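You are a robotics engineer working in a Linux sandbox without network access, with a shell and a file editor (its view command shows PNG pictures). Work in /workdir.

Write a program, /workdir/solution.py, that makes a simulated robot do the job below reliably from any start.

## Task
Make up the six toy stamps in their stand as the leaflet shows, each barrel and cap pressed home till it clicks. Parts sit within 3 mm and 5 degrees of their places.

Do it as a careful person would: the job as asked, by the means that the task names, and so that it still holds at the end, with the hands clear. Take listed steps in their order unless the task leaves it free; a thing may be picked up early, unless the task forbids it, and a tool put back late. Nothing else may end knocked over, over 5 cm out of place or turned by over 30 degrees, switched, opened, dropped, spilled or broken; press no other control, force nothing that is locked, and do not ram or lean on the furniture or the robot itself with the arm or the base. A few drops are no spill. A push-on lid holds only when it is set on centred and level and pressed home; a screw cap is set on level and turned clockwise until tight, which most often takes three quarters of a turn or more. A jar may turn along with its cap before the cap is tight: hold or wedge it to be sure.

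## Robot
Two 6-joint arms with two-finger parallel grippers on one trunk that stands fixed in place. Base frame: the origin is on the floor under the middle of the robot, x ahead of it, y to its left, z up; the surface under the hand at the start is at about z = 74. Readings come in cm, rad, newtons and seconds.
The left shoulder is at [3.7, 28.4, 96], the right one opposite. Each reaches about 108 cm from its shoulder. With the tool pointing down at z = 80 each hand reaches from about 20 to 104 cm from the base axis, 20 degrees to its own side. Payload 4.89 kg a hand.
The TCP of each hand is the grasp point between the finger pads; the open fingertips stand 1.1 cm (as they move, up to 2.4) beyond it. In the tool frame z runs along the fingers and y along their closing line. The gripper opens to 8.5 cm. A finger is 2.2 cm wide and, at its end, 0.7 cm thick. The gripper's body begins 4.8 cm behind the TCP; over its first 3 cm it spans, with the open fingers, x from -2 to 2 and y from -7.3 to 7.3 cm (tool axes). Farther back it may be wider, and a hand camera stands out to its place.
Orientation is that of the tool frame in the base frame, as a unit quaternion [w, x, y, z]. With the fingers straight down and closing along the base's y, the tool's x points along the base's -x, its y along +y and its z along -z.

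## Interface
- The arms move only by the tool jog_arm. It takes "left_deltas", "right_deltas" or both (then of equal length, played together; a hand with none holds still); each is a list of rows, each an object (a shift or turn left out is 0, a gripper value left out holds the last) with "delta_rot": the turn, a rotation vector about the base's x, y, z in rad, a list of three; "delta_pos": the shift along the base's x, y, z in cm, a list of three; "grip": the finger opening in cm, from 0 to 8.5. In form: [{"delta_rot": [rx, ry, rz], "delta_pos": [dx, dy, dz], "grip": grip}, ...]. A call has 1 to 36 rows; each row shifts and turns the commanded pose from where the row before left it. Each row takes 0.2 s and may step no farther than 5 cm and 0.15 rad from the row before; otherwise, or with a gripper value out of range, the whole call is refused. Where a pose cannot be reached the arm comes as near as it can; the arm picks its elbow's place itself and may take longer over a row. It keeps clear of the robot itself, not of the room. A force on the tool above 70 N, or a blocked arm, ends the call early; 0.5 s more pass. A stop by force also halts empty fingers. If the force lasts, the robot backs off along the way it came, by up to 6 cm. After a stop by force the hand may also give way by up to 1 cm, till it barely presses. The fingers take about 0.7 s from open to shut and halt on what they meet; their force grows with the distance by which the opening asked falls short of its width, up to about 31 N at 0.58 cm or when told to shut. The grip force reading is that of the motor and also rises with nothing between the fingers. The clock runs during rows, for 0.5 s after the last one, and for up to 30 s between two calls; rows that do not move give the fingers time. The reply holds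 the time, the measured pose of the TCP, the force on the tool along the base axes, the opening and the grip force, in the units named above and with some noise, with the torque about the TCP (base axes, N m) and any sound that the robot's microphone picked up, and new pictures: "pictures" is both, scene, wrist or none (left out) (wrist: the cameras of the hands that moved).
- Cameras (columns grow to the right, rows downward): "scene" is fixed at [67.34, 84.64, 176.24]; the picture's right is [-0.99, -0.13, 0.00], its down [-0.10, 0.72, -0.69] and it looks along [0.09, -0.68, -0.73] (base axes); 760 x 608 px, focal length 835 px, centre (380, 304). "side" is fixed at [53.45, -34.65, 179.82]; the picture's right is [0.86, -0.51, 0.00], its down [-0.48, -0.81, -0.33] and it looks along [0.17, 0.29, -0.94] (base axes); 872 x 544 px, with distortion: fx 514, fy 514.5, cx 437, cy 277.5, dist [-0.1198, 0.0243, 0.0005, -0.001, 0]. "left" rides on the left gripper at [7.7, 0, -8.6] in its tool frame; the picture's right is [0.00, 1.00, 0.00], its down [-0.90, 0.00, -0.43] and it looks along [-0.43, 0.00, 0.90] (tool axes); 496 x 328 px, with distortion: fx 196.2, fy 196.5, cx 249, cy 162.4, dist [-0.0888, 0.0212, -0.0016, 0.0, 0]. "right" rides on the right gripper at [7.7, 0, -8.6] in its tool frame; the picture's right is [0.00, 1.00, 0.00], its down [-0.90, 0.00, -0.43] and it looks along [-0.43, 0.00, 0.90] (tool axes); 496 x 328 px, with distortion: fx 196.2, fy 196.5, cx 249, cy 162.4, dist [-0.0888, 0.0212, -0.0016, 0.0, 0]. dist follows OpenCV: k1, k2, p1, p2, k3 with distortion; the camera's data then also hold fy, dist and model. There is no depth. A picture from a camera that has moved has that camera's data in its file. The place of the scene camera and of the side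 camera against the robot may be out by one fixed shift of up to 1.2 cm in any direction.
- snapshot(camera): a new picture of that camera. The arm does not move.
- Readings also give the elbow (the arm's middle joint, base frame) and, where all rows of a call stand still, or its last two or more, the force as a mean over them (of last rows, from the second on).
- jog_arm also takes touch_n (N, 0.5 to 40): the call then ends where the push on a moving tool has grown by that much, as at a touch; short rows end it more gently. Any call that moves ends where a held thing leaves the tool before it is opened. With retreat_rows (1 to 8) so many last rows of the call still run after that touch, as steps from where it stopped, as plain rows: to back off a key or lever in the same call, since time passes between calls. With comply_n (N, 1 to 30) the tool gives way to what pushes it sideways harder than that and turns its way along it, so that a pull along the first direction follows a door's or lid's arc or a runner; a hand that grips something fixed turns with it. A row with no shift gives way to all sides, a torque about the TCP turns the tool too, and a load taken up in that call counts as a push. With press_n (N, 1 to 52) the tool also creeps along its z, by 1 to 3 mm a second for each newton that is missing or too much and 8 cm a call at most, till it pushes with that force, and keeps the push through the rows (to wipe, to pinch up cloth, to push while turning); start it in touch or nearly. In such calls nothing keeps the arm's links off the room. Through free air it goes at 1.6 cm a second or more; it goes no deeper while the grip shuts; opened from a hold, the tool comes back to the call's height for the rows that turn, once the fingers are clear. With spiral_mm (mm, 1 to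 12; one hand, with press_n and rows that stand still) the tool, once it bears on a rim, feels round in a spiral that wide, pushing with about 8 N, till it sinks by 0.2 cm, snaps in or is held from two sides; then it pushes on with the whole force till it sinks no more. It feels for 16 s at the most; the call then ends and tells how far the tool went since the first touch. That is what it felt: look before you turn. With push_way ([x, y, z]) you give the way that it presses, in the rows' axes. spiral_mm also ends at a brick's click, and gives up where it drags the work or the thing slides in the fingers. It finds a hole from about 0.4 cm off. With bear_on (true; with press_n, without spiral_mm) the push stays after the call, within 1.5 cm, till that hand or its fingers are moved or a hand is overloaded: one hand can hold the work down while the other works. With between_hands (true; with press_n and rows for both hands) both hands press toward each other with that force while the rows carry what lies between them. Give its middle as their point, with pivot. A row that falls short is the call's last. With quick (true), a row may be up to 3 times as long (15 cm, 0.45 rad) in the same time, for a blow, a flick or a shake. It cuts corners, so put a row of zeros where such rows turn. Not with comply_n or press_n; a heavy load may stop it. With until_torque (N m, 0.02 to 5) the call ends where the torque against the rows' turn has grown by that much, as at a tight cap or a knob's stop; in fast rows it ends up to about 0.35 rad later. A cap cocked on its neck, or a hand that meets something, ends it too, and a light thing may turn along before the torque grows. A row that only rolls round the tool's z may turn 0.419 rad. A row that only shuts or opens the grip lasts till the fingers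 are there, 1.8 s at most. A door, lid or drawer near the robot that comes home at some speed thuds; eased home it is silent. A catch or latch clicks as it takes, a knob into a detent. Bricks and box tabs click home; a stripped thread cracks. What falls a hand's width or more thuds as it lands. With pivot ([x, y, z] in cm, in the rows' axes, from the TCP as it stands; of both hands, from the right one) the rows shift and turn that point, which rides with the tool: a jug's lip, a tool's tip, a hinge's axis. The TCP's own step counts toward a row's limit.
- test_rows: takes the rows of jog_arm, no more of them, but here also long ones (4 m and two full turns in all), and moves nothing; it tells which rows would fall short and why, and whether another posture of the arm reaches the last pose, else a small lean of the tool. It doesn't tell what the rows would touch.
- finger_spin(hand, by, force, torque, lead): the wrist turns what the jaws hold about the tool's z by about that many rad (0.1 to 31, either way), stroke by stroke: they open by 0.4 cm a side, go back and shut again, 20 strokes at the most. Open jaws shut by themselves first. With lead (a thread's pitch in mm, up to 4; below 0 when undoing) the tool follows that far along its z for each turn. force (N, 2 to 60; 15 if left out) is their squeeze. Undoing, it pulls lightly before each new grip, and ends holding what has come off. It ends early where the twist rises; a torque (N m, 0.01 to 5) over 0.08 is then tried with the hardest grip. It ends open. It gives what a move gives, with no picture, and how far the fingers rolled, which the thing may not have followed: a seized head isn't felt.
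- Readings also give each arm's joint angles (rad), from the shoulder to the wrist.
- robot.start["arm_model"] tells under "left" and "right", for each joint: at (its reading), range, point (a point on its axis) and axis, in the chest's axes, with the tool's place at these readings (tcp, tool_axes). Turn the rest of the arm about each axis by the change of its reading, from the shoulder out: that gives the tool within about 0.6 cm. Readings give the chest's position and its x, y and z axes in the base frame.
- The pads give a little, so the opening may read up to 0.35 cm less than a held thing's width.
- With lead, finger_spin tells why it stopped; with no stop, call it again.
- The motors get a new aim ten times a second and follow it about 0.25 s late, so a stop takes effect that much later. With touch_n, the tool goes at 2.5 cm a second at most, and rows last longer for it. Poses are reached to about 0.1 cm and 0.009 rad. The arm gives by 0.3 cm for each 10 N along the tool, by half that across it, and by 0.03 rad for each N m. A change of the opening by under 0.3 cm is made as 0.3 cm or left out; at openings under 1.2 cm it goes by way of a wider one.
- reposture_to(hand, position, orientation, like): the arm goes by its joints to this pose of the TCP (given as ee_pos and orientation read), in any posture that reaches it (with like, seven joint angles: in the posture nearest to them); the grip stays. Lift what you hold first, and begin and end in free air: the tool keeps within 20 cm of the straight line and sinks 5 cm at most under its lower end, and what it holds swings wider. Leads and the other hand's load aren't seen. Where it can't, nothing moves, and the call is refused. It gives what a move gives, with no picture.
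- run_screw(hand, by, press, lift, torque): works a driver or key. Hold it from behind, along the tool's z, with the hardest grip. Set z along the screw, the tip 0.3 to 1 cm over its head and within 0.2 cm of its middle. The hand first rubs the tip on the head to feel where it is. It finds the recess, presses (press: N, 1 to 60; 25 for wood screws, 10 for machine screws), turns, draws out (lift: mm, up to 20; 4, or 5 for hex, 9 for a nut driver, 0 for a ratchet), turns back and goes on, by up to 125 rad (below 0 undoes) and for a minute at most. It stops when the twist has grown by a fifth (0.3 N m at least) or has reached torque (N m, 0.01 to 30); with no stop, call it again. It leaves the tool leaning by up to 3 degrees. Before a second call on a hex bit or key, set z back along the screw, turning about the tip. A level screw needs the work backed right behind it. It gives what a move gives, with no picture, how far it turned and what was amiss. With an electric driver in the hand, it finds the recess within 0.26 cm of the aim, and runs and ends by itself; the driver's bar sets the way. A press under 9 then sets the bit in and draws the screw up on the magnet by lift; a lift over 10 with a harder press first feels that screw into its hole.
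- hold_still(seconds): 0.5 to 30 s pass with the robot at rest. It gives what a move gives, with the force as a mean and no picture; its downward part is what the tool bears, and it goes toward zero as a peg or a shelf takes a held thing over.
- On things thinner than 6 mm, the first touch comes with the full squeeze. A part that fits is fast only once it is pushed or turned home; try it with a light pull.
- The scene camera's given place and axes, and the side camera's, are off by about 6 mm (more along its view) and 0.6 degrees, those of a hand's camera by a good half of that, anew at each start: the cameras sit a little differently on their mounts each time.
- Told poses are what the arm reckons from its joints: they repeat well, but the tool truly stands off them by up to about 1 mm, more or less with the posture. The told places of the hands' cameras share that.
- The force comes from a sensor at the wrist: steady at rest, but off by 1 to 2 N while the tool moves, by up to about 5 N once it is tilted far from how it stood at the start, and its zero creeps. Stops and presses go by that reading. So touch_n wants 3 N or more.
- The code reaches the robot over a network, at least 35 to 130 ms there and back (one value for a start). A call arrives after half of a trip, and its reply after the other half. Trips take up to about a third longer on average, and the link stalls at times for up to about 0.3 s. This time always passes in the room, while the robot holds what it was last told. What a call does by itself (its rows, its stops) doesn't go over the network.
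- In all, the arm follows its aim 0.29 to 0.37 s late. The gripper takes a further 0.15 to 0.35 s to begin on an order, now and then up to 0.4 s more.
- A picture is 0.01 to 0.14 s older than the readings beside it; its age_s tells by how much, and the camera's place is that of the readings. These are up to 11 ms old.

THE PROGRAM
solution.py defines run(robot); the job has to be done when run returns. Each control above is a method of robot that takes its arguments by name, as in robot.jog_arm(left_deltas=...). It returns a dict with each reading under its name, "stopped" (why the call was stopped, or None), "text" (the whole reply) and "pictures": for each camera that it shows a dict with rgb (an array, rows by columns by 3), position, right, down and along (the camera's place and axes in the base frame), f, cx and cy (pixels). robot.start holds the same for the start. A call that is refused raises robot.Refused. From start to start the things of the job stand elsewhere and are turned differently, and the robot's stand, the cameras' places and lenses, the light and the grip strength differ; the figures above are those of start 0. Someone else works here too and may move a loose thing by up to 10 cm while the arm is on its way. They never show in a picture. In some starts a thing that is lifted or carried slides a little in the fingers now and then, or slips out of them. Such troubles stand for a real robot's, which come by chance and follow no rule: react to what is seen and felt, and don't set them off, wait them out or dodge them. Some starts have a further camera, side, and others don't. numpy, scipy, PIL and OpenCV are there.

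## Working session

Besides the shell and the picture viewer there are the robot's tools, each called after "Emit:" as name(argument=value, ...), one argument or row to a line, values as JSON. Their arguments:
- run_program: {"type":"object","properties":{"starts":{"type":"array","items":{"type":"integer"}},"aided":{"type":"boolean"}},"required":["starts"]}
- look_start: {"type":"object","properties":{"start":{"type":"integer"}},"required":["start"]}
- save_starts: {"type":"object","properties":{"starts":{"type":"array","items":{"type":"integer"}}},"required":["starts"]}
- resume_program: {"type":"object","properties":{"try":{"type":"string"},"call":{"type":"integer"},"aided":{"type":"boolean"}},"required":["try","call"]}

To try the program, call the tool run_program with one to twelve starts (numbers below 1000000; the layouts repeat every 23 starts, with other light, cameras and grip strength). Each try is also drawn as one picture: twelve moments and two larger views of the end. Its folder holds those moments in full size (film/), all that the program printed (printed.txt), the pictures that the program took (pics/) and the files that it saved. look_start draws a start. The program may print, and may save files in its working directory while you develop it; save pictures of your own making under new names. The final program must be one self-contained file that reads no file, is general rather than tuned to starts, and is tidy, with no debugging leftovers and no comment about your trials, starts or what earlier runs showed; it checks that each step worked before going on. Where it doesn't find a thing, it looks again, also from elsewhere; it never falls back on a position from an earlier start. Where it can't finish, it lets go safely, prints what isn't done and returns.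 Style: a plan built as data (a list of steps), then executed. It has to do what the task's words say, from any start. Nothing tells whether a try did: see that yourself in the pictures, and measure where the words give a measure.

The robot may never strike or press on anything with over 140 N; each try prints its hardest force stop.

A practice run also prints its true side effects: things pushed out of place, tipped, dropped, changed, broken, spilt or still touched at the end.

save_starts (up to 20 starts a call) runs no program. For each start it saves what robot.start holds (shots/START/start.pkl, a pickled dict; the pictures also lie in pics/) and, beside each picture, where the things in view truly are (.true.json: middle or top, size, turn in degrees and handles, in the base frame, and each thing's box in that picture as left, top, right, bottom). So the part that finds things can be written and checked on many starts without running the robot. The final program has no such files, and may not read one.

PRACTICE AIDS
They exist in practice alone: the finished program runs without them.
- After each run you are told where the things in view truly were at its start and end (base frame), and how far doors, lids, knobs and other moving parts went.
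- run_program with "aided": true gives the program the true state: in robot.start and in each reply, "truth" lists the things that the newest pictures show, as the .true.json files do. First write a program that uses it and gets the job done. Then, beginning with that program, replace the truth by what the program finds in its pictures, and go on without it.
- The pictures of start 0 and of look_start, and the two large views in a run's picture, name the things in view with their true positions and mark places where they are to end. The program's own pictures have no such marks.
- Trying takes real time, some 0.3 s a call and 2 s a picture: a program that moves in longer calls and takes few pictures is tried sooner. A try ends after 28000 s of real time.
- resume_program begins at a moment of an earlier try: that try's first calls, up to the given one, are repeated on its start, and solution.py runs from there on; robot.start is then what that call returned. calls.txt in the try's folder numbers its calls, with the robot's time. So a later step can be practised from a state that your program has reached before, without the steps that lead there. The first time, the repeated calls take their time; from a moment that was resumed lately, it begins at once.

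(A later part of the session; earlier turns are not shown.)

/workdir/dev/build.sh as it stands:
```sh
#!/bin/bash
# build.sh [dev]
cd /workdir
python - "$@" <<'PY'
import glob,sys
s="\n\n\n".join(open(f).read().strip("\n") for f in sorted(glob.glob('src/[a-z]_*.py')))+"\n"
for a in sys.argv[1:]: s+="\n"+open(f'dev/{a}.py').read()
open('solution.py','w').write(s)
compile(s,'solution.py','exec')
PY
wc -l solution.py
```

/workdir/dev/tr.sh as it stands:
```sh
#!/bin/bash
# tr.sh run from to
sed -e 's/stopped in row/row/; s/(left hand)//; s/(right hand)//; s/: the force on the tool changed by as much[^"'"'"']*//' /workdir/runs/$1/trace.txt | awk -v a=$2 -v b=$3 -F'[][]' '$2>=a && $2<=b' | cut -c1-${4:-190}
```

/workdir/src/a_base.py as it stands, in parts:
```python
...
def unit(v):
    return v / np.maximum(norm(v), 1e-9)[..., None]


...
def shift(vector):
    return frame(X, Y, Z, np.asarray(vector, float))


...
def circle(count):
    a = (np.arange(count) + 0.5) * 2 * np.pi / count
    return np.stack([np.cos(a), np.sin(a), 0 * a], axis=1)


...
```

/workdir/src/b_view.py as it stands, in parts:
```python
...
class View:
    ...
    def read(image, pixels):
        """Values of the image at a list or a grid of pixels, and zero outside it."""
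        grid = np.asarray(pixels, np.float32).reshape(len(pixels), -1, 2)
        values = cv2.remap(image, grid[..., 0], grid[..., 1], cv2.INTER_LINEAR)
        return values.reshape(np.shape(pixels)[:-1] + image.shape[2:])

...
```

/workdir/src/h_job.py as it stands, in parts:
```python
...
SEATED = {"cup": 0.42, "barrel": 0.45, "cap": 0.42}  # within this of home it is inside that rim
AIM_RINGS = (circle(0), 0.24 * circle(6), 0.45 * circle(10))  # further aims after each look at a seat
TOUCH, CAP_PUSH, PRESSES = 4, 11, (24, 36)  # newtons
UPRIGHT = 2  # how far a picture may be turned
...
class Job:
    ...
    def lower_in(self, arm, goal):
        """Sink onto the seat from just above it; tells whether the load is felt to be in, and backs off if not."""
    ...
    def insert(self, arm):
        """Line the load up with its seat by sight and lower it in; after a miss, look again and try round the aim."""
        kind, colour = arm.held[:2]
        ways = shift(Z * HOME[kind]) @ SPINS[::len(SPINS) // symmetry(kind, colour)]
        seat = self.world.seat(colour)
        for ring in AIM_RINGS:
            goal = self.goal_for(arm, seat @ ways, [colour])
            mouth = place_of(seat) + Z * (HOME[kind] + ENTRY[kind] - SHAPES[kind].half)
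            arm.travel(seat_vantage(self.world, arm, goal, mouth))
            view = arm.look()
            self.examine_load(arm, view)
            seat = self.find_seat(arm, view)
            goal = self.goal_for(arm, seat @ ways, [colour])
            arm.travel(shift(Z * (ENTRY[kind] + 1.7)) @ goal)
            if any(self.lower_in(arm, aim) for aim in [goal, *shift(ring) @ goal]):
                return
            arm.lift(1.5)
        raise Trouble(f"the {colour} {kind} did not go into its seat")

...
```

```bash
cd /workdir && cat dev/loads.py; echo; dev/tr.sh 017_start131 134 195 180; echo ----138; dev/tr.sh 017_start138 140 170 180; echo ---166;  dev/tr.sh 017_start166 300 320 180
```

```text
import sys,re; sys.path.insert(0,'/workdir/dev')
from util import *
np.set_printoptions(suppress=True,precision=2)
thr=float(sys.argv[1]); E=[]
for run in sys.argv[2:]:
    L=log(run); plan=''
    for line in open(f'/workdir/runs/{run}/trace.txt'):
        if 'plan:' in line: plan=re.search(r'w\S+ lean \S+',line)[0]
        m=re.match(r'\[(\d+)\] load: (\w+) (\w+) d (\[.*?\]) rot (\[.*?\]) world (\[.*?\]) tilt (\S+)',line)
        if m:
            r=L[int(m[1])][2]; h=list(r['pictures'])[0]; T=tool(r,h)
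            t=[t for t in r.get('truth',[]) if t['name'].startswith(m[2]) and t['name'].endswith(m[3])]
            if not t: continue
            d=np.array(eval(m[4])); e=T[:3,:3].T@(np.array(t[0]['centre'])-eval(m[6]))
            E.append((m[3]+('+' if 'lean -' not in plan else '-'),e,d+e,t[0]['tilt']-float(m[7])))
            if np.linalg.norm(d+e)>thr or np.linalg.norm(e)>thr or abs(t[0]['tilt']-float(m[7]))>3: print(run,m[1],m[2],m[3],plan,'fit d',d,'true d',d+e,'rot',m[5],'tilt',m[7],t[0]['tilt'])
for k in sorted(set(e[0] for e in E)):
    e=np.array([np.r_[x[1],x[2]] for x in E if x[0]==k]); print(k,len(e),'err',np.median(e[:,:3],0),e[:,:3].std(0),'true d',np.median(e[:,3:],0),e[:,3:].std(0))

[137] find: yellow barrel 0.91 [61.68, 3.64, 75.86] tilt 80.3 ax 20 x -18.7
[137] plan: 1.1 left w3.25/4.25/0 lean 42 tilt 39 roll -23 stop None
[141]    left {'touch_n': 5} z 77.23 F [0.7, -0.9, -0.9] w 4.29 []
[145] load: yellow barrel d [0.51, -0.01, 0.26] rot [0.0, -0.0, -0.0] world [84.2, -13.74, 85.04] tilt 0.1 ax -162 x -72.2
[145] find_seat: [0.1, -0.0, 0.0]
[148]    left {'touch_n': 4} z 82.73 F [0.8, -1.0, 1.4] w 3.13 ['row 8 ']
[149]    left {'touch_n': 6} z 82.62 F [0.3, -1.9, -0.4] w 3.13 ['row 6 ']
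[153] load: yellow barrel d [0.04, -0.02, -0.06] rot [-0.0, -0.0, 0.0] world [82.83, -13.87, 85.59] tilt 0.3 ax -5 x -72.2
[153] find_seat: [0.11, -0.05, 0.0]
[156]    left {'touch_n': 4} z 82.73 F [1.0, -1.4, 1.7] w 3.13 ['row 9 ']
[157]    left {'touch_n': 6} z 82.70 F [0.0, -0.8, 2.3] w 3.13 ['row 6 ']
[160]    left {'touch_n': 4} z 82.74 F [0.0, -1.8, 1.5] w 3.13 ['row 9 ']
[161]    left {'touch_n': 6} z 82.73 F [1.0, -1.6, 2.0] w 3.13 ['row 6 ']
[164]    left {'touch_n': 4} z 82.65 F [0.9, -1.5, 1.3] w 3.13 ['row 9 ']
[165]    left {'touch_n': 6} z 82.59 F [1.3, -1.4, 2.0] w 3.13 ['row 6 ']
[168]    left {'touch_n': 4} z 82.69 F [0.4, -1.5, 1.8] w 3.13 ['row 8 ']
[169]    left {'touch_n': 6} z 82.68 F [0.6, -0.9, 2.0] w 3.13 ['row 6 ']
[172]    left {'touch_n': 4} z 82.73 F [0.7, -1.0, 2.4] w 3.13 ['row 8 ']
[173]    left {'touch_n': 6} z 82.73 F [0.0, -1.1, 2.2] w 3.13 ['row 6 ']
[176]    left {'touch_n': 4} z 82.71 F [0.3, -1.4, 1.7] w 3.13 ['row 9 ']
[177]    left {'touch_n': 6} z 82.70 F [-0.5, -1.2, 2.1] w 3.13 ['row 5 ']
[180]    left {'touch_n': 4} z 82.76 F [0.4, -1.2, 1.7] w 3.13 ['row 9 ']
[181]    left {'touch_n': 6} z 82.75 F [0.3, -0.7, 1.8] w 3.13 ['row 6 ']
[185] load: yellow barrel d [-0.29, 0.03, 0.25] rot [-0.0, -0.0, 0.0] world [86.03, -15.8, 83.03] tilt 0.2 ax -41 x -60.1
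[185] find_seat: [0.11, -0.07, -0.0]
[188]    left {'touch_n': 4} z 82.59 F [0.1, -1.4, 1.9] w 3.13 ['row 10 ']
[189]    left {'touch_n': 6} z 82.55 F [0.8, -0.9, 1.7] w 3.13 ['row 6 ']
[192]    left {'touch_n': 4} z 82.79 F [0.2, -1.0, 1.8] w 3.13 ['row 9 ']
[193]    left {'touch_n': 6} z 82.78 F [1.0, -1.3, 2.6] w 3.13 ['row 6 ']
----138
[141]    right {'touch_n': 24} z 84.25 F [-0.4, -0.7, 3.8] w 0.0 ['heard: snap', 'row 25 ']
[144] find: yellow barrel 0.91 [77.88, -25.01, 76.18] tilt 93.4 ax -92 x 87.8
[144] plan: 0.7 right w3.25/4.25/0 lean 48 tilt 45 roll 76 stop None
[147]    right {'touch_n': 5} z 77.38 F [-0.9, -0.3, 1.5] w 4.28 []
[151] load: yellow barrel d [-0.1, 0.03, 0.46] rot [0.0, -0.0, -0.0] world [92.67, -9.4, 82.78] tilt 0.1 ax -59 x 11.6
[151] find_seat: [-0.06, -0.09, -0.0]
[154]    right {'touch_n': 4} z 82.26 F [-2.2, 0.8, 2.9] w 3.2 ['row 11 ']
[155]    right {'touch_n': 6} z 82.25 F [-1.8, 0.7, 3.3] w 3.2 ['row 6 ']
[159] load: yellow barrel d [0.03, -0.04, 0.03] rot [-0.0, -0.0, 0.0] world [89.25, -9.65, 85.59] tilt 0.1 ax -118 x 11.6
[159] find_seat: [0.02, -0.12, 0.0]
[162]    right {'touch_n': 4} z 81.35 F [-1.2, 1.5, 3.3] w 3.16 ['row 18 ']
[166] inspect: yellow barrel [87.83, -11.12, 79.54] tilt 0.0 ax -136 x -0.1 off [0.03, -0.12, -0.01]
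[168]    right {'touch_n': 24} z 84.19 F [-0.2, -0.5, 2.1] w 0.0 ['heard: snap', 'row 25 ']
---166
[302] load: green barrel d [-0.01, 0.06, -0.02] rot [0.0, -0.0, -0.0] world [78.07, 2.84, 85.62] tilt 0.2 ax 124 x 47.8
[302] find_seat: [0.01, 0.05, 0.0]
[305]    right {'touch_n': 4} z 81.97 F [0.7, -0.8, 1.4] w 3.24 ['row 10 ']
[306]    right {'touch_n': 6} z 81.97 F [0.4, -1.0, 2.5] w 3.24 ['row 5 ']
[310] load: green barrel d [0.0, 0.01, -0.01] rot [0.0, -0.0, -0.0] world [78.09, 2.87, 85.58] tilt 0.2 ax 42 x 47.8
[310] find_seat: [-0.01, 0.01, 0.0]
[313]    right {'touch_n': 4} z 82.00 F [0.2, -0.7, 2.0] w 3.24 ['row 9 ']
[314]    right {'touch_n': 6} z 81.98 F [1.0, -0.9, 2.3] w 3.24 ['row 6 ']
[317]    right {'touch_n': 4} z 81.99 F [0.4, -0.4, 1.7] w 3.24 ['row 9 ']
[318]    right {'touch_n': 6} z 81.97 F [0.6, -0.5, 2.7] w 3.24 ['row 5 ']
```

```bash
cd /workdir && python dev/loads.py 0.25 $(cd runs; ls -d 017_* 016_*) | cut -c1-200; dev/tr.sh 017_start131 195 215 180; dev/tr.sh 017_start166 320 335 180
```

```text
016_start0 374 blue cap w3.0/4.0/0 lean 0 fit d [-0.1  -0.04 -0.15] true d [-0.07  0.   -0.28] rot [-0.0, 0.0, 0.0] tilt 0.1 4
016_start11 268 blue cup w3.3/4.3/0 lean 0 fit d [-0.02 -0.06 -0.07] true d [-0.02  0.01 -0.16] rot [0.0, -0.0, 0.0] tilt 0.0 4
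016_start14 577 green barrel w3.25/4.25/0 lean 48 fit d [-0.07 -0.02  0.04] true d [0.01 0.03 0.04] rot [-0.0, 0.0, 0.0] tilt 0.1 4
016_start15 206 yellow barrel w3.25/4.25/0 lean 42 fit d [-0.16 -0.03  0.53] true d [ 0.05 -0.    0.08] rot [-0.0, 0.0, 0.0] tilt 0.2 0
016_start15 213 yellow barrel w3.25/4.25/0 lean 42 fit d [-0.   -0.02 -0.  ] true d [ 0.15  0.05 -0.53] rot [0.0, 0.0, -0.0] tilt 0.3 0
016_start19 111 yellow cup w3.3/4.3/0 lean 12 fit d [ 0.08  0.13 -0.02] true d [0.07 0.07 0.01] rot [-0.0, -0.0, 0.0] tilt 0.2 4
016_start6 91 yellow cup w3.3/4.3/0 lean 0 fit d [0.09 0.02 0.04] true d [ 0.11  0.04 -0.02] rot [-0.0, 0.0, 0.0] tilt 0.4 4
017_start131 145 yellow barrel w3.25/4.25/0 lean 42 fit d [ 0.51 -0.01  0.26] true d [ 0.28 -0.12  0.52] rot [0.0, -0.0, -0.0] tilt 0.1 2
017_start131 153 yellow barrel w3.25/4.25/0 lean 42 fit d [ 0.04 -0.02 -0.06] true d [-0.22 -0.05  0.16] rot [-0.0, -0.0, 0.0] tilt 0.3 5
017_start131 185 yellow barrel w3.25/4.25/0 lean 42 fit d [-0.29  0.03  0.25] true d [-0.26  0.    0.26] rot [-0.0, -0.0, 0.0] tilt 0.2 7
017_start138 151 yellow barrel w3.25/4.25/0 lean 48 fit d [-0.1   0.03  0.46] true d [-0.01  0.08  0.18] rot [0.0, -0.0, -0.0] tilt 0.1 1
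017_start138 159 yellow barrel w3.25/4.25/0 lean 48 fit d [ 0.03 -0.04  0.03] true d [ 0.11  0.06 -0.22] rot [-0.0, -0.0, 0.0] tilt 0.1 1
017_start152 69 orange cup w3.3/4.3/0 lean 6 fit d [ 0.21 -0.02 -0.35] true d [ 0.07  0.14 -0.13] rot [0.0, -0.0, -0.0] tilt 0.4 0
017_start152 130 red barrel w3.25/4.25/0 lean -48 fit d [-0.02 -0.03  0.11] true d [ 0.18  0.02 -0.05] rot [-0.0, 0.0, -0.0] tilt 0.4 2
017_start152 185 yellow barrel w3.25/4.25/0 lean -48 fit d [-0.11 -0.04  0.37] true d [ 0.14 -0.    0.03] rot [-0.0, 0.0, -0.0] tilt 0.1 3
017_start159 118 red barrel w3.25/4.25/0 lean 48 fit d [ 0.26  0.02 -0.27] true d [ 0.27  0.15 -0.2 ] rot [-0.0, -0.0, 0.0] tilt 0.2 1
017_start166 302 green barrel w3.25/4.25/0 lean 48 fit d [-0.01  0.06 -0.02] true d [-0.2  -0.07  0.07] rot [0.0, -0.0, -0.0] tilt 0.2 4
017_start166 310 green barrel w3.25/4.25/0 lean 48 fit d [ 0.    0.01 -0.01] true d [-0.17 -0.06  0.15] rot [0.0, -0.0, -0.0] tilt 0.2 4
017_start166 408 green cap w3.0/4.0/0 lean 0 fit d [-0.16  0.02 -0.2 ] true d [-0.02  0.01 -0.44] rot [0.0, 0.0, -0.0] tilt 0.2 0
017_start180 299 green barrel w3.25/4.25/0 lean -48 fit d [0.01 0.07 0.09] true d [-0.05 -0.09 -0.2 ] rot [0.0, -0.0, 0.0] tilt 0.2 1
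017_start187 88 yellow cup w3.3/4.3/0 lean 0 fit d [ 0.02  0.05 -0.04] true d [-0.08  0.03 -0.02] rot [-0.0, -0.0, -0.0] tilt 0.3 4
barrel+ 68 err [-0.03  0.01  0.03] [0.09 0.06 0.13] true d [-0.01  0.01  0.01] [0.11 0.05 0.12]
barrel- 32 err [-0.01  0.   -0.04] [0.1  0.05 0.1 ] true d [-0.02  0.   -0.04] [0.09 0.04 0.08]
cap+ 88 err [ 0.05  0.   -0.06] [0.06 0.06 0.05] true d [ 0.01  0.01 -0.07] [0.06 0.05 0.09]
cap- 7 err [ 0.06  0.02 -0.09] [0.06 0.06 0.06] true d [ 0.03  0.02 -0.07] [0.05 0.07 0.09]
cup+ 122 err [-0.    0.01  0.  ] [0.05 0.05 0.06] true d [ 0.03  0.01 -0.01] [0.07 0.05 0.07]
cup- 2 err [-0.05 -0.    0.03] [0.04 0.04 0.03] true d [-0.04  0.06  0.08] [0.06 0.05 0.04]
[196]    left {'touch_n': 4} z 82.78 F [0.3, -1.3, 1.6] w 3.13 ['row 8 ']
[197]    left {'touch_n': 6} z 82.73 F [0.7, -1.1, 1.8] w 3.13 ['row 6 ']
[200]    left {'touch_n': 4} z 81.92 F [-0.4, -2.4, 1.2] w 3.13 ['row 14 ']
[201]    left {'touch_n': 6} z 81.92 F [-0.5, -3.4, 1.9] w 3.13 ['row 6 ']
[206] inspect: yellow barrel [82.93, -11.02, 79.55] tilt 0.0 ax -21 x -0.1 off [0.14, -0.07, 0.0]
[208]    right {'touch_n': 24} z 84.14 F [-1.6, -0.3, 3.5] w 0.0 ['heard: snap', 'row 25 ']
[212] find: red cap 0.91 [72.63, 8.92, 75.29] tilt 0.0 ax -0 x 48.0
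[212] plan: 0.1 left w3.0/4.0/0 lean 6 tilt 6 roll -4 stop None
[215]    left {'touch_n': 5} z 77.33 F [-0.1, 0.2, 1.2] w 3.92 []
[321]    right {'touch_n': 4} z 82.00 F [0.3, -0.2, 2.2] w 3.24 ['row 10 ']
[322]    right {'touch_n': 6} z 81.98 F [0.6, -0.4, 2.6] w 3.24 ['row 6 ']
[325]    right {'touch_n': 4} z 81.78 F [0.6, -0.4, 0.3] w 3.24 ['row 10 ']
[326]    right {'touch_n': 6} z 81.17 F [-0.2, -1.1, 0.9] w 3.24 ['row 9 ']
[330] inspect: green barrel [76.62, 1.52, 79.55] tilt 0.0 ax 121 x 0.0 off [0.02, 0.19, -0.0]
[332]    right {'touch_n': 24} z 84.18 F [-0.8, 0.8, 2.8] w 0.0 ['heard: snap', 'row 24 ']
```

```bash
cd /workdir && python - <<'E'
p='src/h_job.py'; s=open(p).read()
s=s.replace('''AIM_RINGS = (circle(0), 0.24 * circle(6), 0.45 * circle(10))  # further aims after each look at a seat
''','''AIMS = ([(0, 0)],  # after each look at a seat: offsets along the pads, where a load may slide, and across them
        [(0, 0), *product((0.22, -0.22, 0.44, -0.44), [0])],
        [(0, 0), *product((0.14, -0.14, 0.42, -0.42), (0.2, -0.2))])
''')
s=s.replace("for ring in AIM_RINGS:","for aims in AIMS:")
s=s.replace('''            if any(self.lower_in(arm, aim) for aim in [goal, *shift(ring) @ goal]):
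''','''            along = unit(np.cross(goal[:3, 1], Z))
            if any(self.lower_in(arm, shift(x * along + y * np.cross(Z, along)) @ goal) for x, y in aims):
''')
open(p,'w').write(s)
E
dev/build.sh trace rec; awk 'length>120{print FILENAME": "FNR": "length}' src/*.py; grep -n "def insert" -A22 src/h_job.py
```

```text
1728 solution.py
255:    def insert(self, arm):
256-        """Line the load up with its seat by sight and lower it in; after a miss, look again and try round the aim."""
257-        kind, colour = arm.held[:2]
258-        ways = shift(Z * HOME[kind]) @ SPINS[::len(SPINS) // symmetry(kind, colour)]
259-        seat = self.world.seat(colour)
260-        for aims in AIMS:
261-            goal = self.goal_for(arm, seat @ ways, [colour])
262-            mouth = place_of(seat) + Z * (HOME[kind] + ENTRY[kind] - SHAPES[kind].half)
263-            arm.travel(seat_vantage(self.world, arm, goal, mouth))
264-            view = arm.look()
265-            self.examine_load(arm, view)
266-            seat = self.find_seat(arm, view)
267-            goal = self.goal_for(arm, seat @ ways, [colour])
268-            arm.travel(shift(Z * (ENTRY[kind] + 1.7)) @ goal)
269-            along = unit(np.cross(goal[:3, 1], Z))
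270-            if any(self.lower_in(arm, shift(x * along + y * np.cross(Z, along)) @ goal) for x, y in aims):
271-                return
272-            arm.lift(1.5)
273-        raise Trouble(f"the {colour} {kind} did not go into its seat")
274-
275-    def fetch(self, kind, colour):
276-        """Take a part in a hold in which it can go home, making room or regripping as needed; gives the arm."""
277-        for _ in range(5):
```

View /workdir/runs/017_start166/film.png

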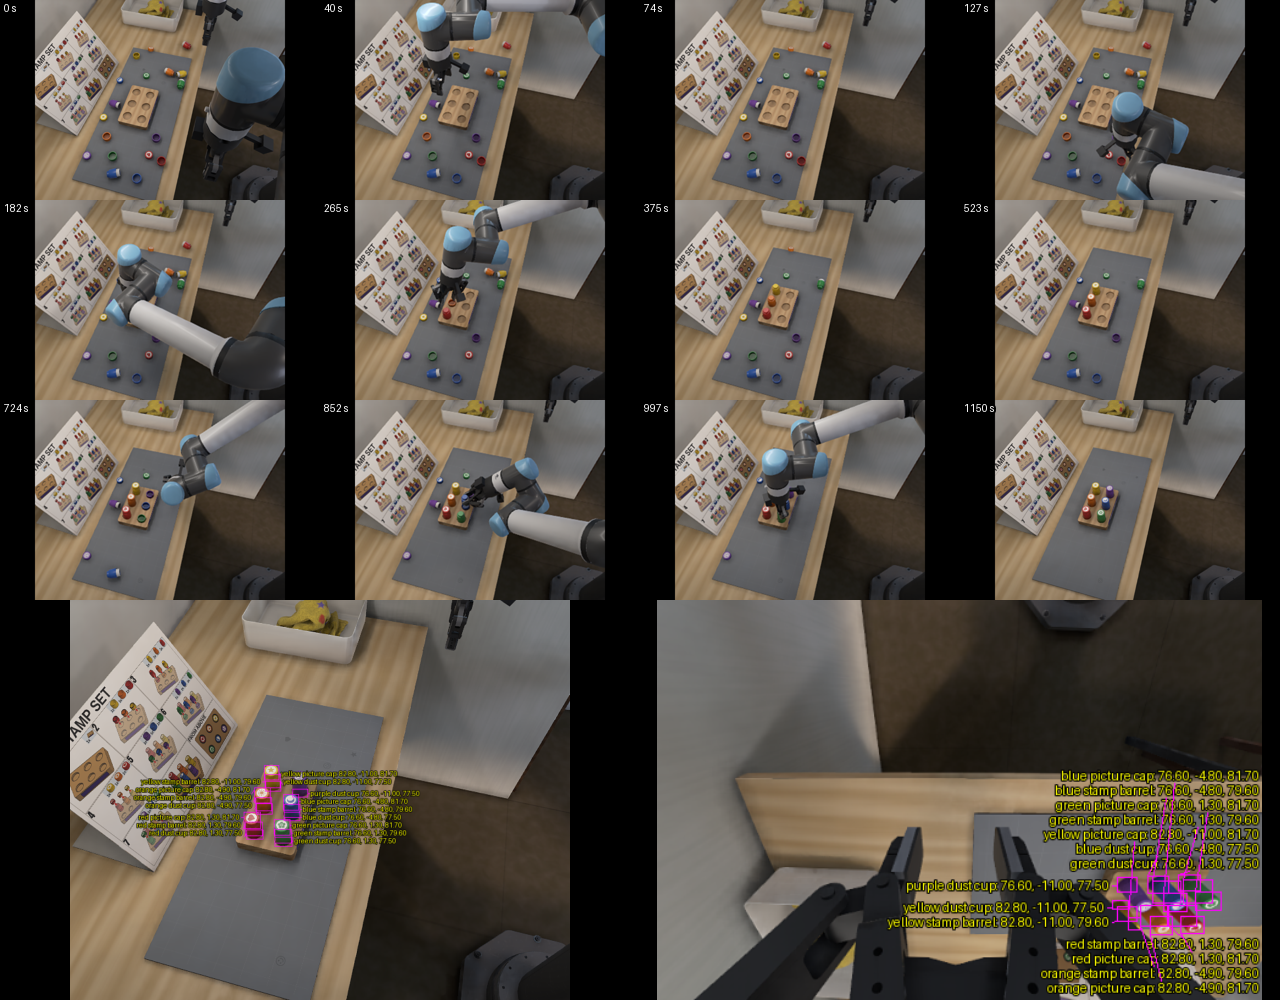

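Emit:
run_program(
  starts=[231,232,233,234,236,239,240,241,243,245],
  aided=true,
)

```text
start 231: the program ran to its end; ended at 1109 s after 439 calls; force stops 0; side effects: none; picture: runs/018_start231/film.png
truly, at the start (base frame, cm): red dust cup middle [79.2, 27.8, 75.5], turned 114.0 degrees; orange dust cup middle [71.2, 8.7, 75.5], turned -142.0 degrees; yellow dust cup middle [71.0, -5.0, 75.5], turned 41.0 degrees; green dust cup middle [86.3, 22.8, 75.5], turned 11.0 degrees; blue dust cup middle [70.7, 30.0, 75.5], turned -48.0 degrees; purple dust cup middle [96.3, 16.3, 75.5], turned -86.0 degrees; red stamp barrel middle [83.2, -31.7, 76.2], turned 142.0 degrees; red picture cap middle [71.5, 20.5, 75.3], turned -116.0 degrees; orange stamp barrel middle [83.8, -16.4, 76.2], turned 174.0 degrees; orange picture cap middle [97.2, 3.1, 75.3], turned -13.0 degrees; yellow stamp barrel middle [91.3, -15.0, 76.2], turned -24.0 degrees; yellow picture cap middle [89.9, 13.5, 75.3], turned 35.0 degrees; green stamp barrel middle [94.9, -7.6, 76.2], turned -60.0 degrees; green picture cap middle [96.2, -35.8, 75.1], turned -9.0 degrees; blue stamp barrel middle [92.5, 22.3, 76.2], turned 102.0 degrees; blue picture cap middle [77.6, -14.6, 75.3], turned 3.0 degrees
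truly, at the end (base frame, cm): red dust cup middle [87.8, 6.4, 77.5], turned 102.0 degrees; orange dust cup middle [87.8, 0.1, 77.5], turned -149.0 degrees; yellow dust cup middle [87.8, -6.0, 77.5], turned 28.0 degrees; green dust cup middle [81.6, 6.4, 77.5], turned -2.0 degrees; blue dust cup middle [81.6, 0.1, 77.5], turned -51.0 degrees; purple dust cup middle [81.6, -6.0, 77.5], turned -99.0 degrees; red stamp barrel middle [87.8, 6.4, 79.6], turned -97.0 degrees; red picture cap middle [87.8, 6.4, 81.7], turned -90.0 degrees; orange stamp barrel middle [87.8, 0.1, 79.6], turned 120.0 degrees; orange picture cap middle [87.8, 0.1, 81.7], turned -17.0 degrees; yellow stamp barrel middle [87.8, -6.0, 79.6], turned -178.0 degrees; yellow picture cap middle [87.8, -6.0, 81.7], turned -17.0 degrees; green stamp barrel middle [81.6, 6.4, 79.6], turned 173.0 degrees; green picture cap middle [81.6, 6.4, 81.7], turned 54.0 degrees; blue stamp barrel middle [81.6, 0.1, 79.6], turned 177.0 degrees; blue picture cap middle [81.6, 0.1, 81.7], turned -92.0 degrees
[438] All six stamps are made up.

start 232: the program ran to its end; ended at 1042 s after 431 calls; force stops 0; side effects: none; picture: runs/018_start232/film.png
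truly, at the start (base frame, cm): red dust cup middle [76.7, 25.8, 75.5], turned 92.0 degrees; orange dust cup middle [77.5, 10.2, 75.5], turned -90.0 degrees; yellow dust cup middle [64.5, -35.0, 75.5], turned -52.0 degrees; green dust cup middle [77.3, 18.9, 75.5], turned 50.0 degrees; blue dust cup middle [70.7, 25.7, 75.5], turned 156.0 degrees; purple dust cup middle [84.9, 17.9, 75.5], turned 22.0 degrees; red stamp barrel middle [80.4, -53.8, 75.6], turned -76.0 degrees; red picture cap middle [66.6, 2.9, 75.3], turned -167.0 degrees; orange stamp barrel middle [92.5, -3.3, 76.2], turned -124.0 degrees; orange picture cap middle [70.9, -21.3, 75.3], turned -163.0 degrees; yellow stamp barrel middle [88.4, -25.0, 76.2], turned -166.0 degrees; yellow picture cap middle [83.5, 26.7, 75.3], turned -74.0 degrees; green stamp barrel middle [81.4, -25.1, 76.2], turned 138.0 degrees; green picture cap middle [91.7, -18.9, 75.3], turned -121.0 degrees; blue stamp barrel middle [64.6, 12.0, 76.2], turned -62.0 degrees; blue picture cap middle [91.9, -39.5, 75.3], turned -13.0 degrees
truly, at the end (base frame, cm): red dust cup middle [82.8, 1.3, 77.5], turned 86.0 degrees; orange dust cup middle [82.8, -4.8, 77.5], turned -99.0 degrees; yellow dust cup middle [82.8, -11.0, 77.5], turned -52.0 degrees; green dust cup middle [76.6, 1.4, 77.5], turned 38.0 degrees; blue dust cup middle [76.6, -4.8, 77.5], turned 130.0 degrees; purple dust cup middle [76.7, -11.0, 77.5], turned 11.0 degrees; red stamp barrel middle [82.8, 1.3, 79.6], turned 16.0 degrees; red picture cap middle [82.8, 1.3, 81.7], turned -90.0 degrees; orange stamp barrel middle [82.8, -4.8, 79.6], turned -178.0 degrees; orange picture cap middle [82.8, -4.8, 81.7], turned -161.0 degrees; yellow stamp barrel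 middle [82.8, -11.0, 79.6], turned -81.0 degrees; yellow picture cap middle [82.8, -11.0, 81.7], turned -90.0 degrees; green stamp barrel middle [76.6, 1.4, 79.6], turned -143.0 degrees; green picture cap middle [76.6, 1.4, 81.7], turned -91.0 degrees; blue stamp barrel middle [76.6, -4.8, 79.6], turned -162.0 degrees; blue picture cap middle [76.6, -4.8, 81.7], turned -91.0 degrees
[430] All six stamps are made up.

start 233: the program ran to its end; ended at 1293 s after 549 calls; force stops 0; side effects: none; picture: runs/018_start233/film.png
truly, at the start (base frame, cm): red dust cup middle [76.7, 13.6, 75.5], turned 81.0 degrees; orange dust cup middle [66.2, -5.6, 75.5], turned -29.0 degrees; yellow dust cup middle [87.6, -47.8, 75.5], turned 8.0 degrees; green dust cup middle [91.8, 12.6, 75.5], turned 41.0 degrees; blue dust cup middle [75.9, 5.2, 75.5], turned -26.0 degrees; purple dust cup middle [67.2, 3.5, 75.5], turned 126.0 degrees; red stamp barrel middle [81.8, -43.1, 76.2], turned -42.0 degrees; red picture cap middle [82.5, -1.0, 75.3], turned 176.0 degrees; orange stamp barrel middle [66.5, -21.2, 76.2], turned 62.0 degrees; orange picture cap middle [65.2, -26.9, 75.3], turned -139.0 degrees; yellow stamp barrel middle [72.8, -47.5, 76.2], turned -56.0 degrees; yellow picture cap middle [66.6, 16.0, 75.3], turned 94.0 degrees; green stamp barrel middle [95.1, -52.2, 75.6], turned -57.0 degrees; green picture cap middle [92.3, -19.5, 75.3], turned -159.0 degrees; blue stamp barrel middle [74.5, -2.1, 76.2], turned -2.0 degrees; blue picture cap middle [63.9, -39.9, 75.3], turned -84.0 degrees
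truly, at the end (base frame, cm): red dust cup middle [82.8, -8.6, 77.5], turned 70.0 degrees; orange dust cup middle [82.8, -14.8, 77.5], turned -41.0 degrees; yellow dust cup middle [82.8, -20.9, 77.5], turned 0.0 degrees; green dust cup middle [76.6, -8.6, 77.5], turned 28.0 degrees; blue dust cup middle [76.6, -14.7, 77.5], turned -37.0 degrees; purple dust cup middle [76.6, -21.0, 77.5], turned 100.0 degrees; red stamp barrel middle [82.8, -8.6, 79.6], turned -169.0 degrees; red picture cap middle [82.8, -8.6, 81.7], turned -90.0 degrees; orange stamp barrel middle [82.8, -14.8, 79.6], turned -121.0 degrees; orange picture cap middle [82.8, -14.8, 81.7], turned -125.0 degrees; yellow stamp barrel middle [82.8, -20.9, 79.6], turned -136.0 degrees; yellow picture cap middle [82.8, -20.9, 81.7], turned 52.0 degrees; green stamp barrel middle [76.6, -8.6, 79.6], turned 63.0 degrees; green picture cap middle [76.6, -8.6, 81.7], turned -160.0 degrees; blue stamp barrel middle [76.6, -14.7, 79.6], turned -133.0 degrees; blue picture cap middle [76.6, -14.7, 81.7], turned -90.0 degrees
[50] fit the red cup: the fingers shut to 2.4 cm, which is not the width of the red cup
[246] fit the yellow barrel: the yellow barrel did not go into its seat
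[548] All six stamps are made up.

start 234: the program ran to its end; ended at 1218 s after 473 calls; force stops 0; side effects: none; picture: runs/018_start234/film.png
truly, at the start (base frame, cm): red dust cup middle [71.1, 14.1, 75.5], turned 144.0 degrees; orange dust cup middle [92.3, 4.1, 75.5], turned 145.0 degrees; yellow dust cup middle [86.4, -37.1, 75.5], turned -100.0 degrees; green dust cup middle [65.1, 13.0, 75.5], turned -46.0 degrees; blue dust cup middle [74.8, 6.7, 75.5], turned -26.0 degrees; purple dust cup middle [93.1, 12.9, 75.5], turned -134.0 degrees; red stamp barrel middle [63.8, -33.1, 76.2], turned -125.0 degrees; red picture cap middle [80.4, 7.7, 75.3], turned -44.0 degrees; orange stamp barrel middle [89.5, -10.4, 76.2], turned -121.0 degrees; orange picture cap middle [70.2, -17.2, 75.3], turned 12.0 degrees; yellow stamp barrel middle [91.4, -17.4, 76.2], turned -86.0 degrees; yellow picture cap middle [68.9, 7.6, 75.3], turned -13.0 degrees; green stamp barrel middle [83.1, -56.5, 75.6], turned -104.0 degrees; green picture cap middle [88.2, -43.3, 75.3], turned 46.0 degrees; blue stamp barrel middle [67.4, 1.0, 76.2], turned 5.0 degrees; blue picture cap middle [93.5, -33.2, 75.3], turned -9.0 degrees
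truly, at the end (base frame, cm): red dust cup middle [82.8, -3.6, 77.5], turned 131.0 degrees; orange dust cup middle [82.9, -9.8, 77.5], turned 120.0 degrees; yellow dust cup middle [82.8, -15.9, 77.5], turned -90.0 degrees; green dust cup middle [76.6, -3.6, 77.5], turned -38.0 degrees; blue dust cup middle [76.6, -9.9, 77.5], turned -42.0 degrees; purple dust cup middle [76.6, -16.0, 77.5], turned -157.0 degrees; red stamp barrel middle [82.8, -3.6, 79.6], turned -83.0 degrees; red picture cap middle [82.8, -3.6, 81.7], turned -90.0 degrees; orange stamp barrel middle [82.9, -9.8, 79.6], turned -157.0 degrees; orange picture cap middle [82.9, -9.8, 81.7], turned 19.0 degrees; yellow stamp barrel middle [82.8, -15.9, 79.6], turned -133.0 degrees; yellow picture cap middle [82.8, -15.9, 81.7], turned -19.0 degrees; green stamp barrel middle [76.6, -3.6, 79.6], turned 113.0 degrees; green picture cap middle [76.6, -3.6, 81.7], turned 56.0 degrees; blue stamp barrel middle [76.6, -9.9, 79.6], turned 174.0 degrees; blue picture cap middle [76.6, -9.9, 81.7], turned -91.0 degrees
[243] fit the green cup: the fingers shut to 2.5 cm, which is not the width of the green cup
[472] All six stamps are made up.

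start 236: the program ran to its end; ended at 1074 s after 440 calls; force stops 0; side effects: none; picture: runs/018_start236/film.png
truly, at the start (base frame, cm): red dust cup middle [65.2, 11.5, 75.5], turned -13.0 degrees; orange dust cup middle [65.9, 21.5, 75.5], turned -81.0 degrees; yellow dust cup middle [92.1, -21.6, 75.5], turned 121.0 degrees; green dust cup middle [76.5, 10.6, 75.5], turned -127.0 degrees; blue dust cup middle [73.6, 20.8, 75.5], turned 43.0 degrees; purple dust cup middle [83.9, 10.3, 75.5], turned -58.0 degrees; red stamp barrel middle [78.1, -46.3, 75.8], turned -135.0 degrees; red picture cap middle [91.5, 6.7, 75.3], turned -105.0 degrees; orange stamp barrel middle [69.7, -37.2, 76.2], turned -51.0 degrees; orange picture cap middle [63.6, 0.9, 75.3], turned 126.0 degrees; yellow stamp barrel middle [85.3, -46.1, 75.9], turned -111.0 degrees; yellow picture cap middle [70.0, -0.4, 75.3], turned 7.0 degrees; green stamp barrel middle [71.0, -54.4, 75.6], turned 132.0 degrees; green picture cap middle [74.5, -22.8, 75.3], turned 92.0 degrees; blue stamp barrel middle [70.9, 14.9, 76.2], turned -13.0 degrees; blue picture cap middle [66.0, -18.3, 75.3], turned -62.0 degrees
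truly, at the end (base frame, cm): red dust cup middle [82.8, -3.6, 77.5], turned -24.0 degrees; orange dust cup middle [82.8, -9.8, 77.5], turned -116.0 degrees; yellow dust cup middle [82.7, -16.0, 77.5], turned 121.0 degrees; green dust cup middle [76.6, -3.7, 77.5], turned -149.0 degrees; blue dust cup middle [76.6, -9.8, 77.5], turned 31.0 degrees; purple dust cup middle [76.7, -16.0, 77.5], turned -68.0 degrees; red stamp barrel middle [82.8, -3.6, 79.6], turned -115.0 degrees; red picture cap middle [82.8, -3.6, 81.7], turned -90.0 degrees; orange stamp barrel middle [82.8, -9.8, 79.6], turned -114.0 degrees; orange picture cap middle [82.8, -9.8, 81.7], turned 127.0 degrees; yellow stamp barrel middle [82.7, -16.0, 79.6], turned -156.0 degrees; yellow picture cap middle [82.7, -16.0, 81.7], turned -18.0 degrees; green stamp barrel middle [76.6, -3.7, 79.6], turned 108.0 degrees; green picture cap middle [76.6, -3.7, 81.7], turned 54.0 degrees; blue stamp barrel middle [76.6, -9.8, 79.6], turned 166.0 degrees; blue picture cap middle [76.6, -9.8, 81.7], turned -91.0 degrees
[147] fit the yellow barrel: the yellow barrel is no longer between the fingers
[258] fit the blue cup: the fingers shut to 2.6 cm, which is not the width of the blue cup
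[439] All six stamps are made up.

start 239: the program ran to its end; ended at 1177 s after 445 calls; force stops 0; side effects: none; picture: runs/018_start239/film.png
truly, at the start (base frame, cm): red dust cup middle [69.4, 13.6, 75.5], turned -148.0 degrees; orange dust cup middle [86.0, 20.0, 75.5], turned -46.0 degrees; yellow dust cup middle [71.7, -31.6, 75.5], turned 124.0 degrees; green dust cup middle [76.5, 12.3, 75.5], turned 91.0 degrees; blue dust cup middle [76.4, 19.2, 75.5], turned -90.0 degrees; purple dust cup middle [96.0, 12.8, 75.5], turned 127.0 degrees; red stamp barrel middle [95.9, -6.5, 76.2], turned 133.0 degrees; red picture cap middle [90.4, 6.5, 75.3], turned 33.0 degrees; orange stamp barrel middle [81.7, -35.4, 76.2], turned -150.0 degrees; orange picture cap middle [95.0, -26.0, 75.3], turned 3.0 degrees; yellow stamp barrel middle [68.5, -5.5, 76.2], turned -136.0 degrees; yellow picture cap middle [97.6, 6.5, 75.3], turned -127.0 degrees; green stamp barrel middle [86.2, -41.8, 76.2], turned 71.0 degrees; green picture cap middle [92.5, -36.9, 75.3], turned -55.0 degrees; blue stamp barrel middle [85.2, 7.9, 76.2], turned 58.0 degrees; blue picture cap middle [72.0, -17.1, 75.3], turned -108.0 degrees
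truly, at the end (base frame, cm): red dust cup middle [87.9, -3.6, 77.5], turned -159.0 degrees; orange dust cup middle [87.8, -9.8, 77.5], turned -70.0 degrees; yellow dust cup middle [87.9, -16.0, 77.5], turned 124.0 degrees; green dust cup middle [81.6, -3.6, 77.5], turned 79.0 degrees; blue dust cup middle [81.7, -9.8, 77.5], turned -121.0 degrees; purple dust cup middle [81.7, -16.0, 77.5], turned 103.0 degrees; red stamp barrel middle [87.9, -3.6, 79.6], turned -72.0 degrees; red picture cap middle [87.9, -3.6, 81.7], turned -90.0 degrees; orange stamp barrel middle [87.8, -9.8, 79.6], turned -85.0 degrees; orange picture cap middle [87.8, -9.8, 81.7], turned 18.0 degrees; yellow stamp barrel middle [87.9, -16.0, 79.6], turned -96.0 degrees; yellow picture cap middle [87.9, -16.0, 81.7], turned -162.0 degrees; green stamp barrel middle [81.6, -3.6, 79.6], turned 137.0 degrees; green picture cap middle [81.6, -3.6, 81.7], turned -18.0 degrees; blue stamp barrel middle [81.7, -9.8, 79.6], turned 180.0 degrees; blue picture cap middle [81.7, -9.8, 81.7], turned -90.0 degrees
[244] fit the blue cup: the blue cup, or something beside it, has moved
[444] All six stamps are made up.

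start 240: the program ran to its end; ended at 1354 s after 550 calls; force stops 0; side effects: none; picture: runs/018_start240/film.png
truly, at the start (base frame, cm): red dust cup middle [77.6, 19.5, 75.5], turned -11.0 degrees; orange dust cup middle [66.9, 8.0, 75.5], turned -141.0 degrees; yellow dust cup middle [65.7, -13.9, 75.5], turned -118.0 degrees; green dust cup middle [84.9, 31.0, 75.5], turned -179.0 degrees; blue dust cup middle [92.8, 24.2, 75.5], turned 58.0 degrees; purple dust cup middle [74.3, 31.0, 75.5], turned -37.0 degrees; red stamp barrel middle [80.3, -29.9, 76.2], turned -111.0 degrees; red picture cap middle [85.0, 13.3, 75.3], turned -68.0 degrees; orange stamp barrel middle [78.6, -16.4, 76.2], turned 34.0 degrees; orange picture cap middle [85.7, -20.0, 75.3], turned -137.0 degrees; yellow stamp barrel middle [71.7, -13.0, 76.2], turned 129.0 degrees; yellow picture cap middle [84.2, 20.7, 75.3], turned -137.0 degrees; green stamp barrel middle [74.0, -44.8, 75.6], turned 99.0 degrees; green picture cap middle [65.2, -29.7, 75.3], turned 15.0 degrees; blue stamp barrel middle [68.7, 28.5, 76.2], turned -3.0 degrees; blue picture cap middle [66.1, -6.1, 75.3], turned 28.0 degrees
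truly, at the end (base frame, cm): red dust cup middle [82.8, 6.4, 77.5], turned -13.0 degrees; orange dust cup middle [82.8, 0.2, 77.5], turned -142.0 degrees; yellow dust cup middle [82.8, -6.0, 77.5], turned -118.0 degrees; green dust cup middle [76.6, 6.3, 77.5], turned 155.0 degrees; blue dust cup middle [76.6, 0.2, 77.5], turned 34.0 degrees; purple dust cup middle [76.7, -6.0, 77.5], turned -61.0 degrees; red stamp barrel middle [82.8, 6.4, 79.6], turned -179.0 degrees; red picture cap middle [82.8, 6.4, 81.7], turned -91.0 degrees; orange stamp barrel middle [82.8, 0.2, 79.6], turned -158.0 degrees; orange picture cap middle [82.8, 0.2, 81.7], turned -126.0 degrees; yellow stamp barrel middle [82.8, -6.0, 79.6], turned -60.0 degrees; yellow picture cap middle [82.8, -6.0, 81.7], turned -161.0 degrees; green stamp barrel middle [76.6, 6.3, 79.6], turned 178.0 degrees; green picture cap middle [76.6, 6.3, 81.7], turned 53.0 degrees; blue stamp barrel middle [76.6, 0.2, 79.6], turned -156.0 degrees; blue picture cap middle [76.6, 0.2, 81.7], turned -89.0 degrees
[231] fit the yellow cap: the yellow cap is no longer between the fingers
[299] fit the yellow cap: the fingers shut to 2.2 cm, which is not the width of the yellow cap
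[472] fit the green cap: the green cap is no longer between the fingers
[549] All six stamps are made up.

start 241: the program ran to its end; ended at 998 s after 414 calls; force stops 0; side effects: none; picture: runs/018_start241/film.png
truly, at the start (base frame, cm): red dust cup middle [79.9, 34.2, 75.5], turned -90.0 degrees; orange dust cup middle [80.1, 21.8, 75.5], turned 37.0 degrees; yellow dust cup middle [75.1, -11.4, 75.5], turned 0.0 degrees; green dust cup middle [78.7, 27.2, 75.5], turned -90.0 degrees; blue dust cup middle [93.0, 32.6, 75.5], turned 174.0 degrees; purple dust cup middle [69.2, 28.8, 75.5], turned -177.0 degrees; red stamp barrel middle [66.4, -17.7, 76.2], turned -47.0 degrees; red picture cap middle [64.4, 18.9, 75.3], turned 139.0 degrees; orange stamp barrel middle [80.4, -34.4, 75.6], turned 37.0 degrees; orange picture cap middle [68.6, 9.9, 75.3], turned -59.0 degrees; yellow stamp barrel middle [69.7, 0.9, 76.2], turned 45.0 degrees; yellow picture cap middle [92.9, 14.9, 75.3], turned 70.0 degrees; green stamp barrel middle [67.6, -23.6, 76.2], turned -178.0 degrees; green picture cap middle [77.3, -22.1, 75.3], turned 38.0 degrees; blue stamp barrel middle [71.8, 18.4, 76.2], turned 109.0 degrees; blue picture cap middle [92.7, -28.8, 75.3], turned -143.0 degrees
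truly, at the end (base frame, cm): red dust cup middle [82.8, 11.3, 77.5], turned -101.0 degrees; orange dust cup middle [82.9, 5.1, 77.5], turned 27.0 degrees; yellow dust cup middle [82.9, -1.0, 77.5], turned 1.0 degrees; green dust cup middle [76.6, 11.4, 77.5], turned -102.0 degrees; blue dust cup middle [76.6, 5.2, 77.5], turned 137.0 degrees; purple dust cup middle [76.6, -1.0, 77.5], turned 158.0 degrees; red stamp barrel middle [82.8, 11.3, 79.6], turned 170.0 degrees; red picture cap middle [82.8, 11.3, 81.7], turned -91.0 degrees; orange stamp barrel middle [82.9, 5.1, 79.6], turned 91.0 degrees; orange picture cap middle [82.9, 5.1, 81.7], turned -55.0 degrees; yellow stamp barrel middle [82.9, -1.0, 79.6], turned -179.0 degrees; yellow picture cap middle [82.9, -1.0, 81.7], turned 54.0 degrees; green stamp barrel middle [76.6, 11.4, 79.6], turned 155.0 degrees; green picture cap middle [76.6, 11.4, 81.7], turned 54.0 degrees; blue stamp barrel middle [76.6, 5.2, 79.6], turned -159.0 degrees; blue picture cap middle [76.6, 5.2, 81.7], turned -90.0 degrees
[413] All six stamps are made up.

start 243: the program ran to its end; ended at 1035 s after 420 calls; force stops 0; side effects: none; picture: runs/018_start243/film.png
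truly, at the start (base frame, cm): red dust cup middle [76.7, 28.8, 75.5], turned 98.0 degrees; orange dust cup middle [74.5, 15.1, 75.5], turned -44.0 degrees; yellow dust cup middle [93.5, -12.9, 75.5], turned 21.0 degrees; green dust cup middle [71.1, 21.9, 75.5], turned -15.0 degrees; blue dust cup middle [68.8, 30.1, 75.5], turned 22.0 degrees; purple dust cup middle [90.7, 22.0, 75.5], turned -158.0 degrees; red stamp barrel middle [81.6, -31.3, 76.2], turned -165.0 degrees; red picture cap middle [65.0, 9.0, 75.3], turned -3.0 degrees; orange stamp barrel middle [91.8, -6.2, 76.2], turned 142.0 degrees; orange picture cap middle [65.8, -0.1, 75.3], turned 132.0 degrees; yellow stamp barrel middle [92.6, -30.9, 76.2], turned -24.0 degrees; yellow picture cap middle [82.3, 21.4, 75.3], turned 160.0 degrees; green stamp barrel middle [79.9, -16.8, 76.2], turned 178.0 degrees; green picture cap middle [65.1, -14.4, 75.3], turned -105.0 degrees; blue stamp barrel middle [65.8, 22.4, 76.2], turned 6.0 degrees; blue picture cap middle [67.6, -32.0, 75.3], turned -107.0 degrees
truly, at the end (base frame, cm): red dust cup middle [82.8, 6.4, 77.5], turned 88.0 degrees; orange dust cup middle [82.8, 0.2, 77.5], turned -60.0 degrees; yellow dust cup middle [82.9, -6.0, 77.5], turned 9.0 degrees; green dust cup middle [76.7, 6.3, 77.5], turned -31.0 degrees; blue dust cup middle [76.6, 0.1, 77.5], turned -1.0 degrees; purple dust cup middle [76.7, -6.1, 77.5], turned -179.0 degrees; red stamp barrel middle [82.8, 6.4, 79.6], turned -61.0 degrees; red picture cap middle [82.8, 6.4, 81.7], turned -90.0 degrees; orange stamp barrel middle [82.8, 0.2, 79.6], turned -132.0 degrees; orange picture cap middle [82.8, 0.2, 81.7], turned 126.0 degrees; yellow stamp barrel middle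 [82.9, -6.0, 79.6], turned -157.0 degrees; yellow picture cap middle [82.9, -6.0, 81.7], turned 127.0 degrees; green stamp barrel middle [76.7, 6.3, 79.6], turned 106.0 degrees; green picture cap middle [76.7, 6.3, 81.7], turned -90.0 degrees; blue stamp barrel middle [76.6, 0.1, 79.6], turned -177.0 degrees; blue picture cap middle [76.6, 0.1, 81.7], turned -91.0 degrees
[419] All six stamps are made up.

start 245: the program ran to its end; ended at 1196 s after 474 calls; force stops 0; side effects: none; picture: runs/018_start245/film.png
truly, at the start (base frame, cm): red dust cup middle [94.2, 24.4, 75.5], turned -102.0 degrees; orange dust cup middle [73.7, 23.7, 75.5], turned 48.0 degrees; yellow dust cup middle [92.6, -19.2, 75.5], turned 49.0 degrees; green dust cup middle [85.9, 25.0, 75.5], turned -4.0 degrees; blue dust cup middle [89.2, 8.8, 75.5], turned 76.0 degrees; purple dust cup middle [97.9, 16.7, 75.5], turned -49.0 degrees; red stamp barrel middle [97.3, -25.1, 76.2], turned -177.0 degrees; red picture cap middle [70.4, 17.1, 75.3], turned -118.0 degrees; orange stamp barrel middle [79.4, -35.6, 76.2], turned -106.0 degrees; orange picture cap middle [80.3, -27.4, 75.3], turned -65.0 degrees; yellow stamp barrel middle [96.3, -34.5, 76.2], turned 78.0 degrees; yellow picture cap middle [97.3, 5.6, 75.3], turned 90.0 degrees; green stamp barrel middle [92.0, -47.0, 75.6], turned 109.0 degrees; green picture cap middle [94.9, -13.8, 75.3], turned 179.0 degrees; blue stamp barrel middle [76.7, 11.0, 76.2], turned 83.0 degrees; blue picture cap middle [69.6, -39.3, 75.3], turned 117.0 degrees
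truly, at the end (base frame, cm): red dust cup middle [87.8, 1.5, 77.5], turned -114.0 degrees; orange dust cup middle [87.8, -4.7, 77.5], turned 25.0 degrees; yellow dust cup middle [87.8, -11.0, 77.5], turned 23.0 degrees; green dust cup middle [81.6, 1.4, 77.5], turned -16.0 degrees; blue dust cup middle [81.6, -4.8, 77.5], turned 112.0 degrees; purple dust cup middle [81.7, -11.0, 77.5], turned -72.0 degrees; red stamp barrel middle [87.8, 1.5, 79.6], turned -95.0 degrees; red picture cap middle [87.8, 1.5, 81.7], turned -90.0 degrees; orange stamp barrel middle [87.8, -4.7, 79.6], turned -158.0 degrees; orange picture cap middle [87.8, -4.7, 81.7], turned -54.0 degrees; yellow stamp barrel middle [87.8, -11.0, 79.6], turned -95.0 degrees; yellow picture cap middle [87.8, -11.0, 81.7], turned 54.0 degrees; green stamp barrel middle [81.6, 1.4, 79.6], turned -126.0 degrees; green picture cap middle [81.6, 1.4, 81.7], turned -161.0 degrees; blue stamp barrel middle [81.6, -4.8, 79.6], turned -178.0 degrees; blue picture cap middle [81.6, -4.8, 81.7], turned -89.0 degrees
[273] fit the purple cup: the fingers shut to 2.5 cm, which is not the width of the purple cup
[318] fit the purple cup: the purple cup was not found
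[473] All six stamps are made up.
```

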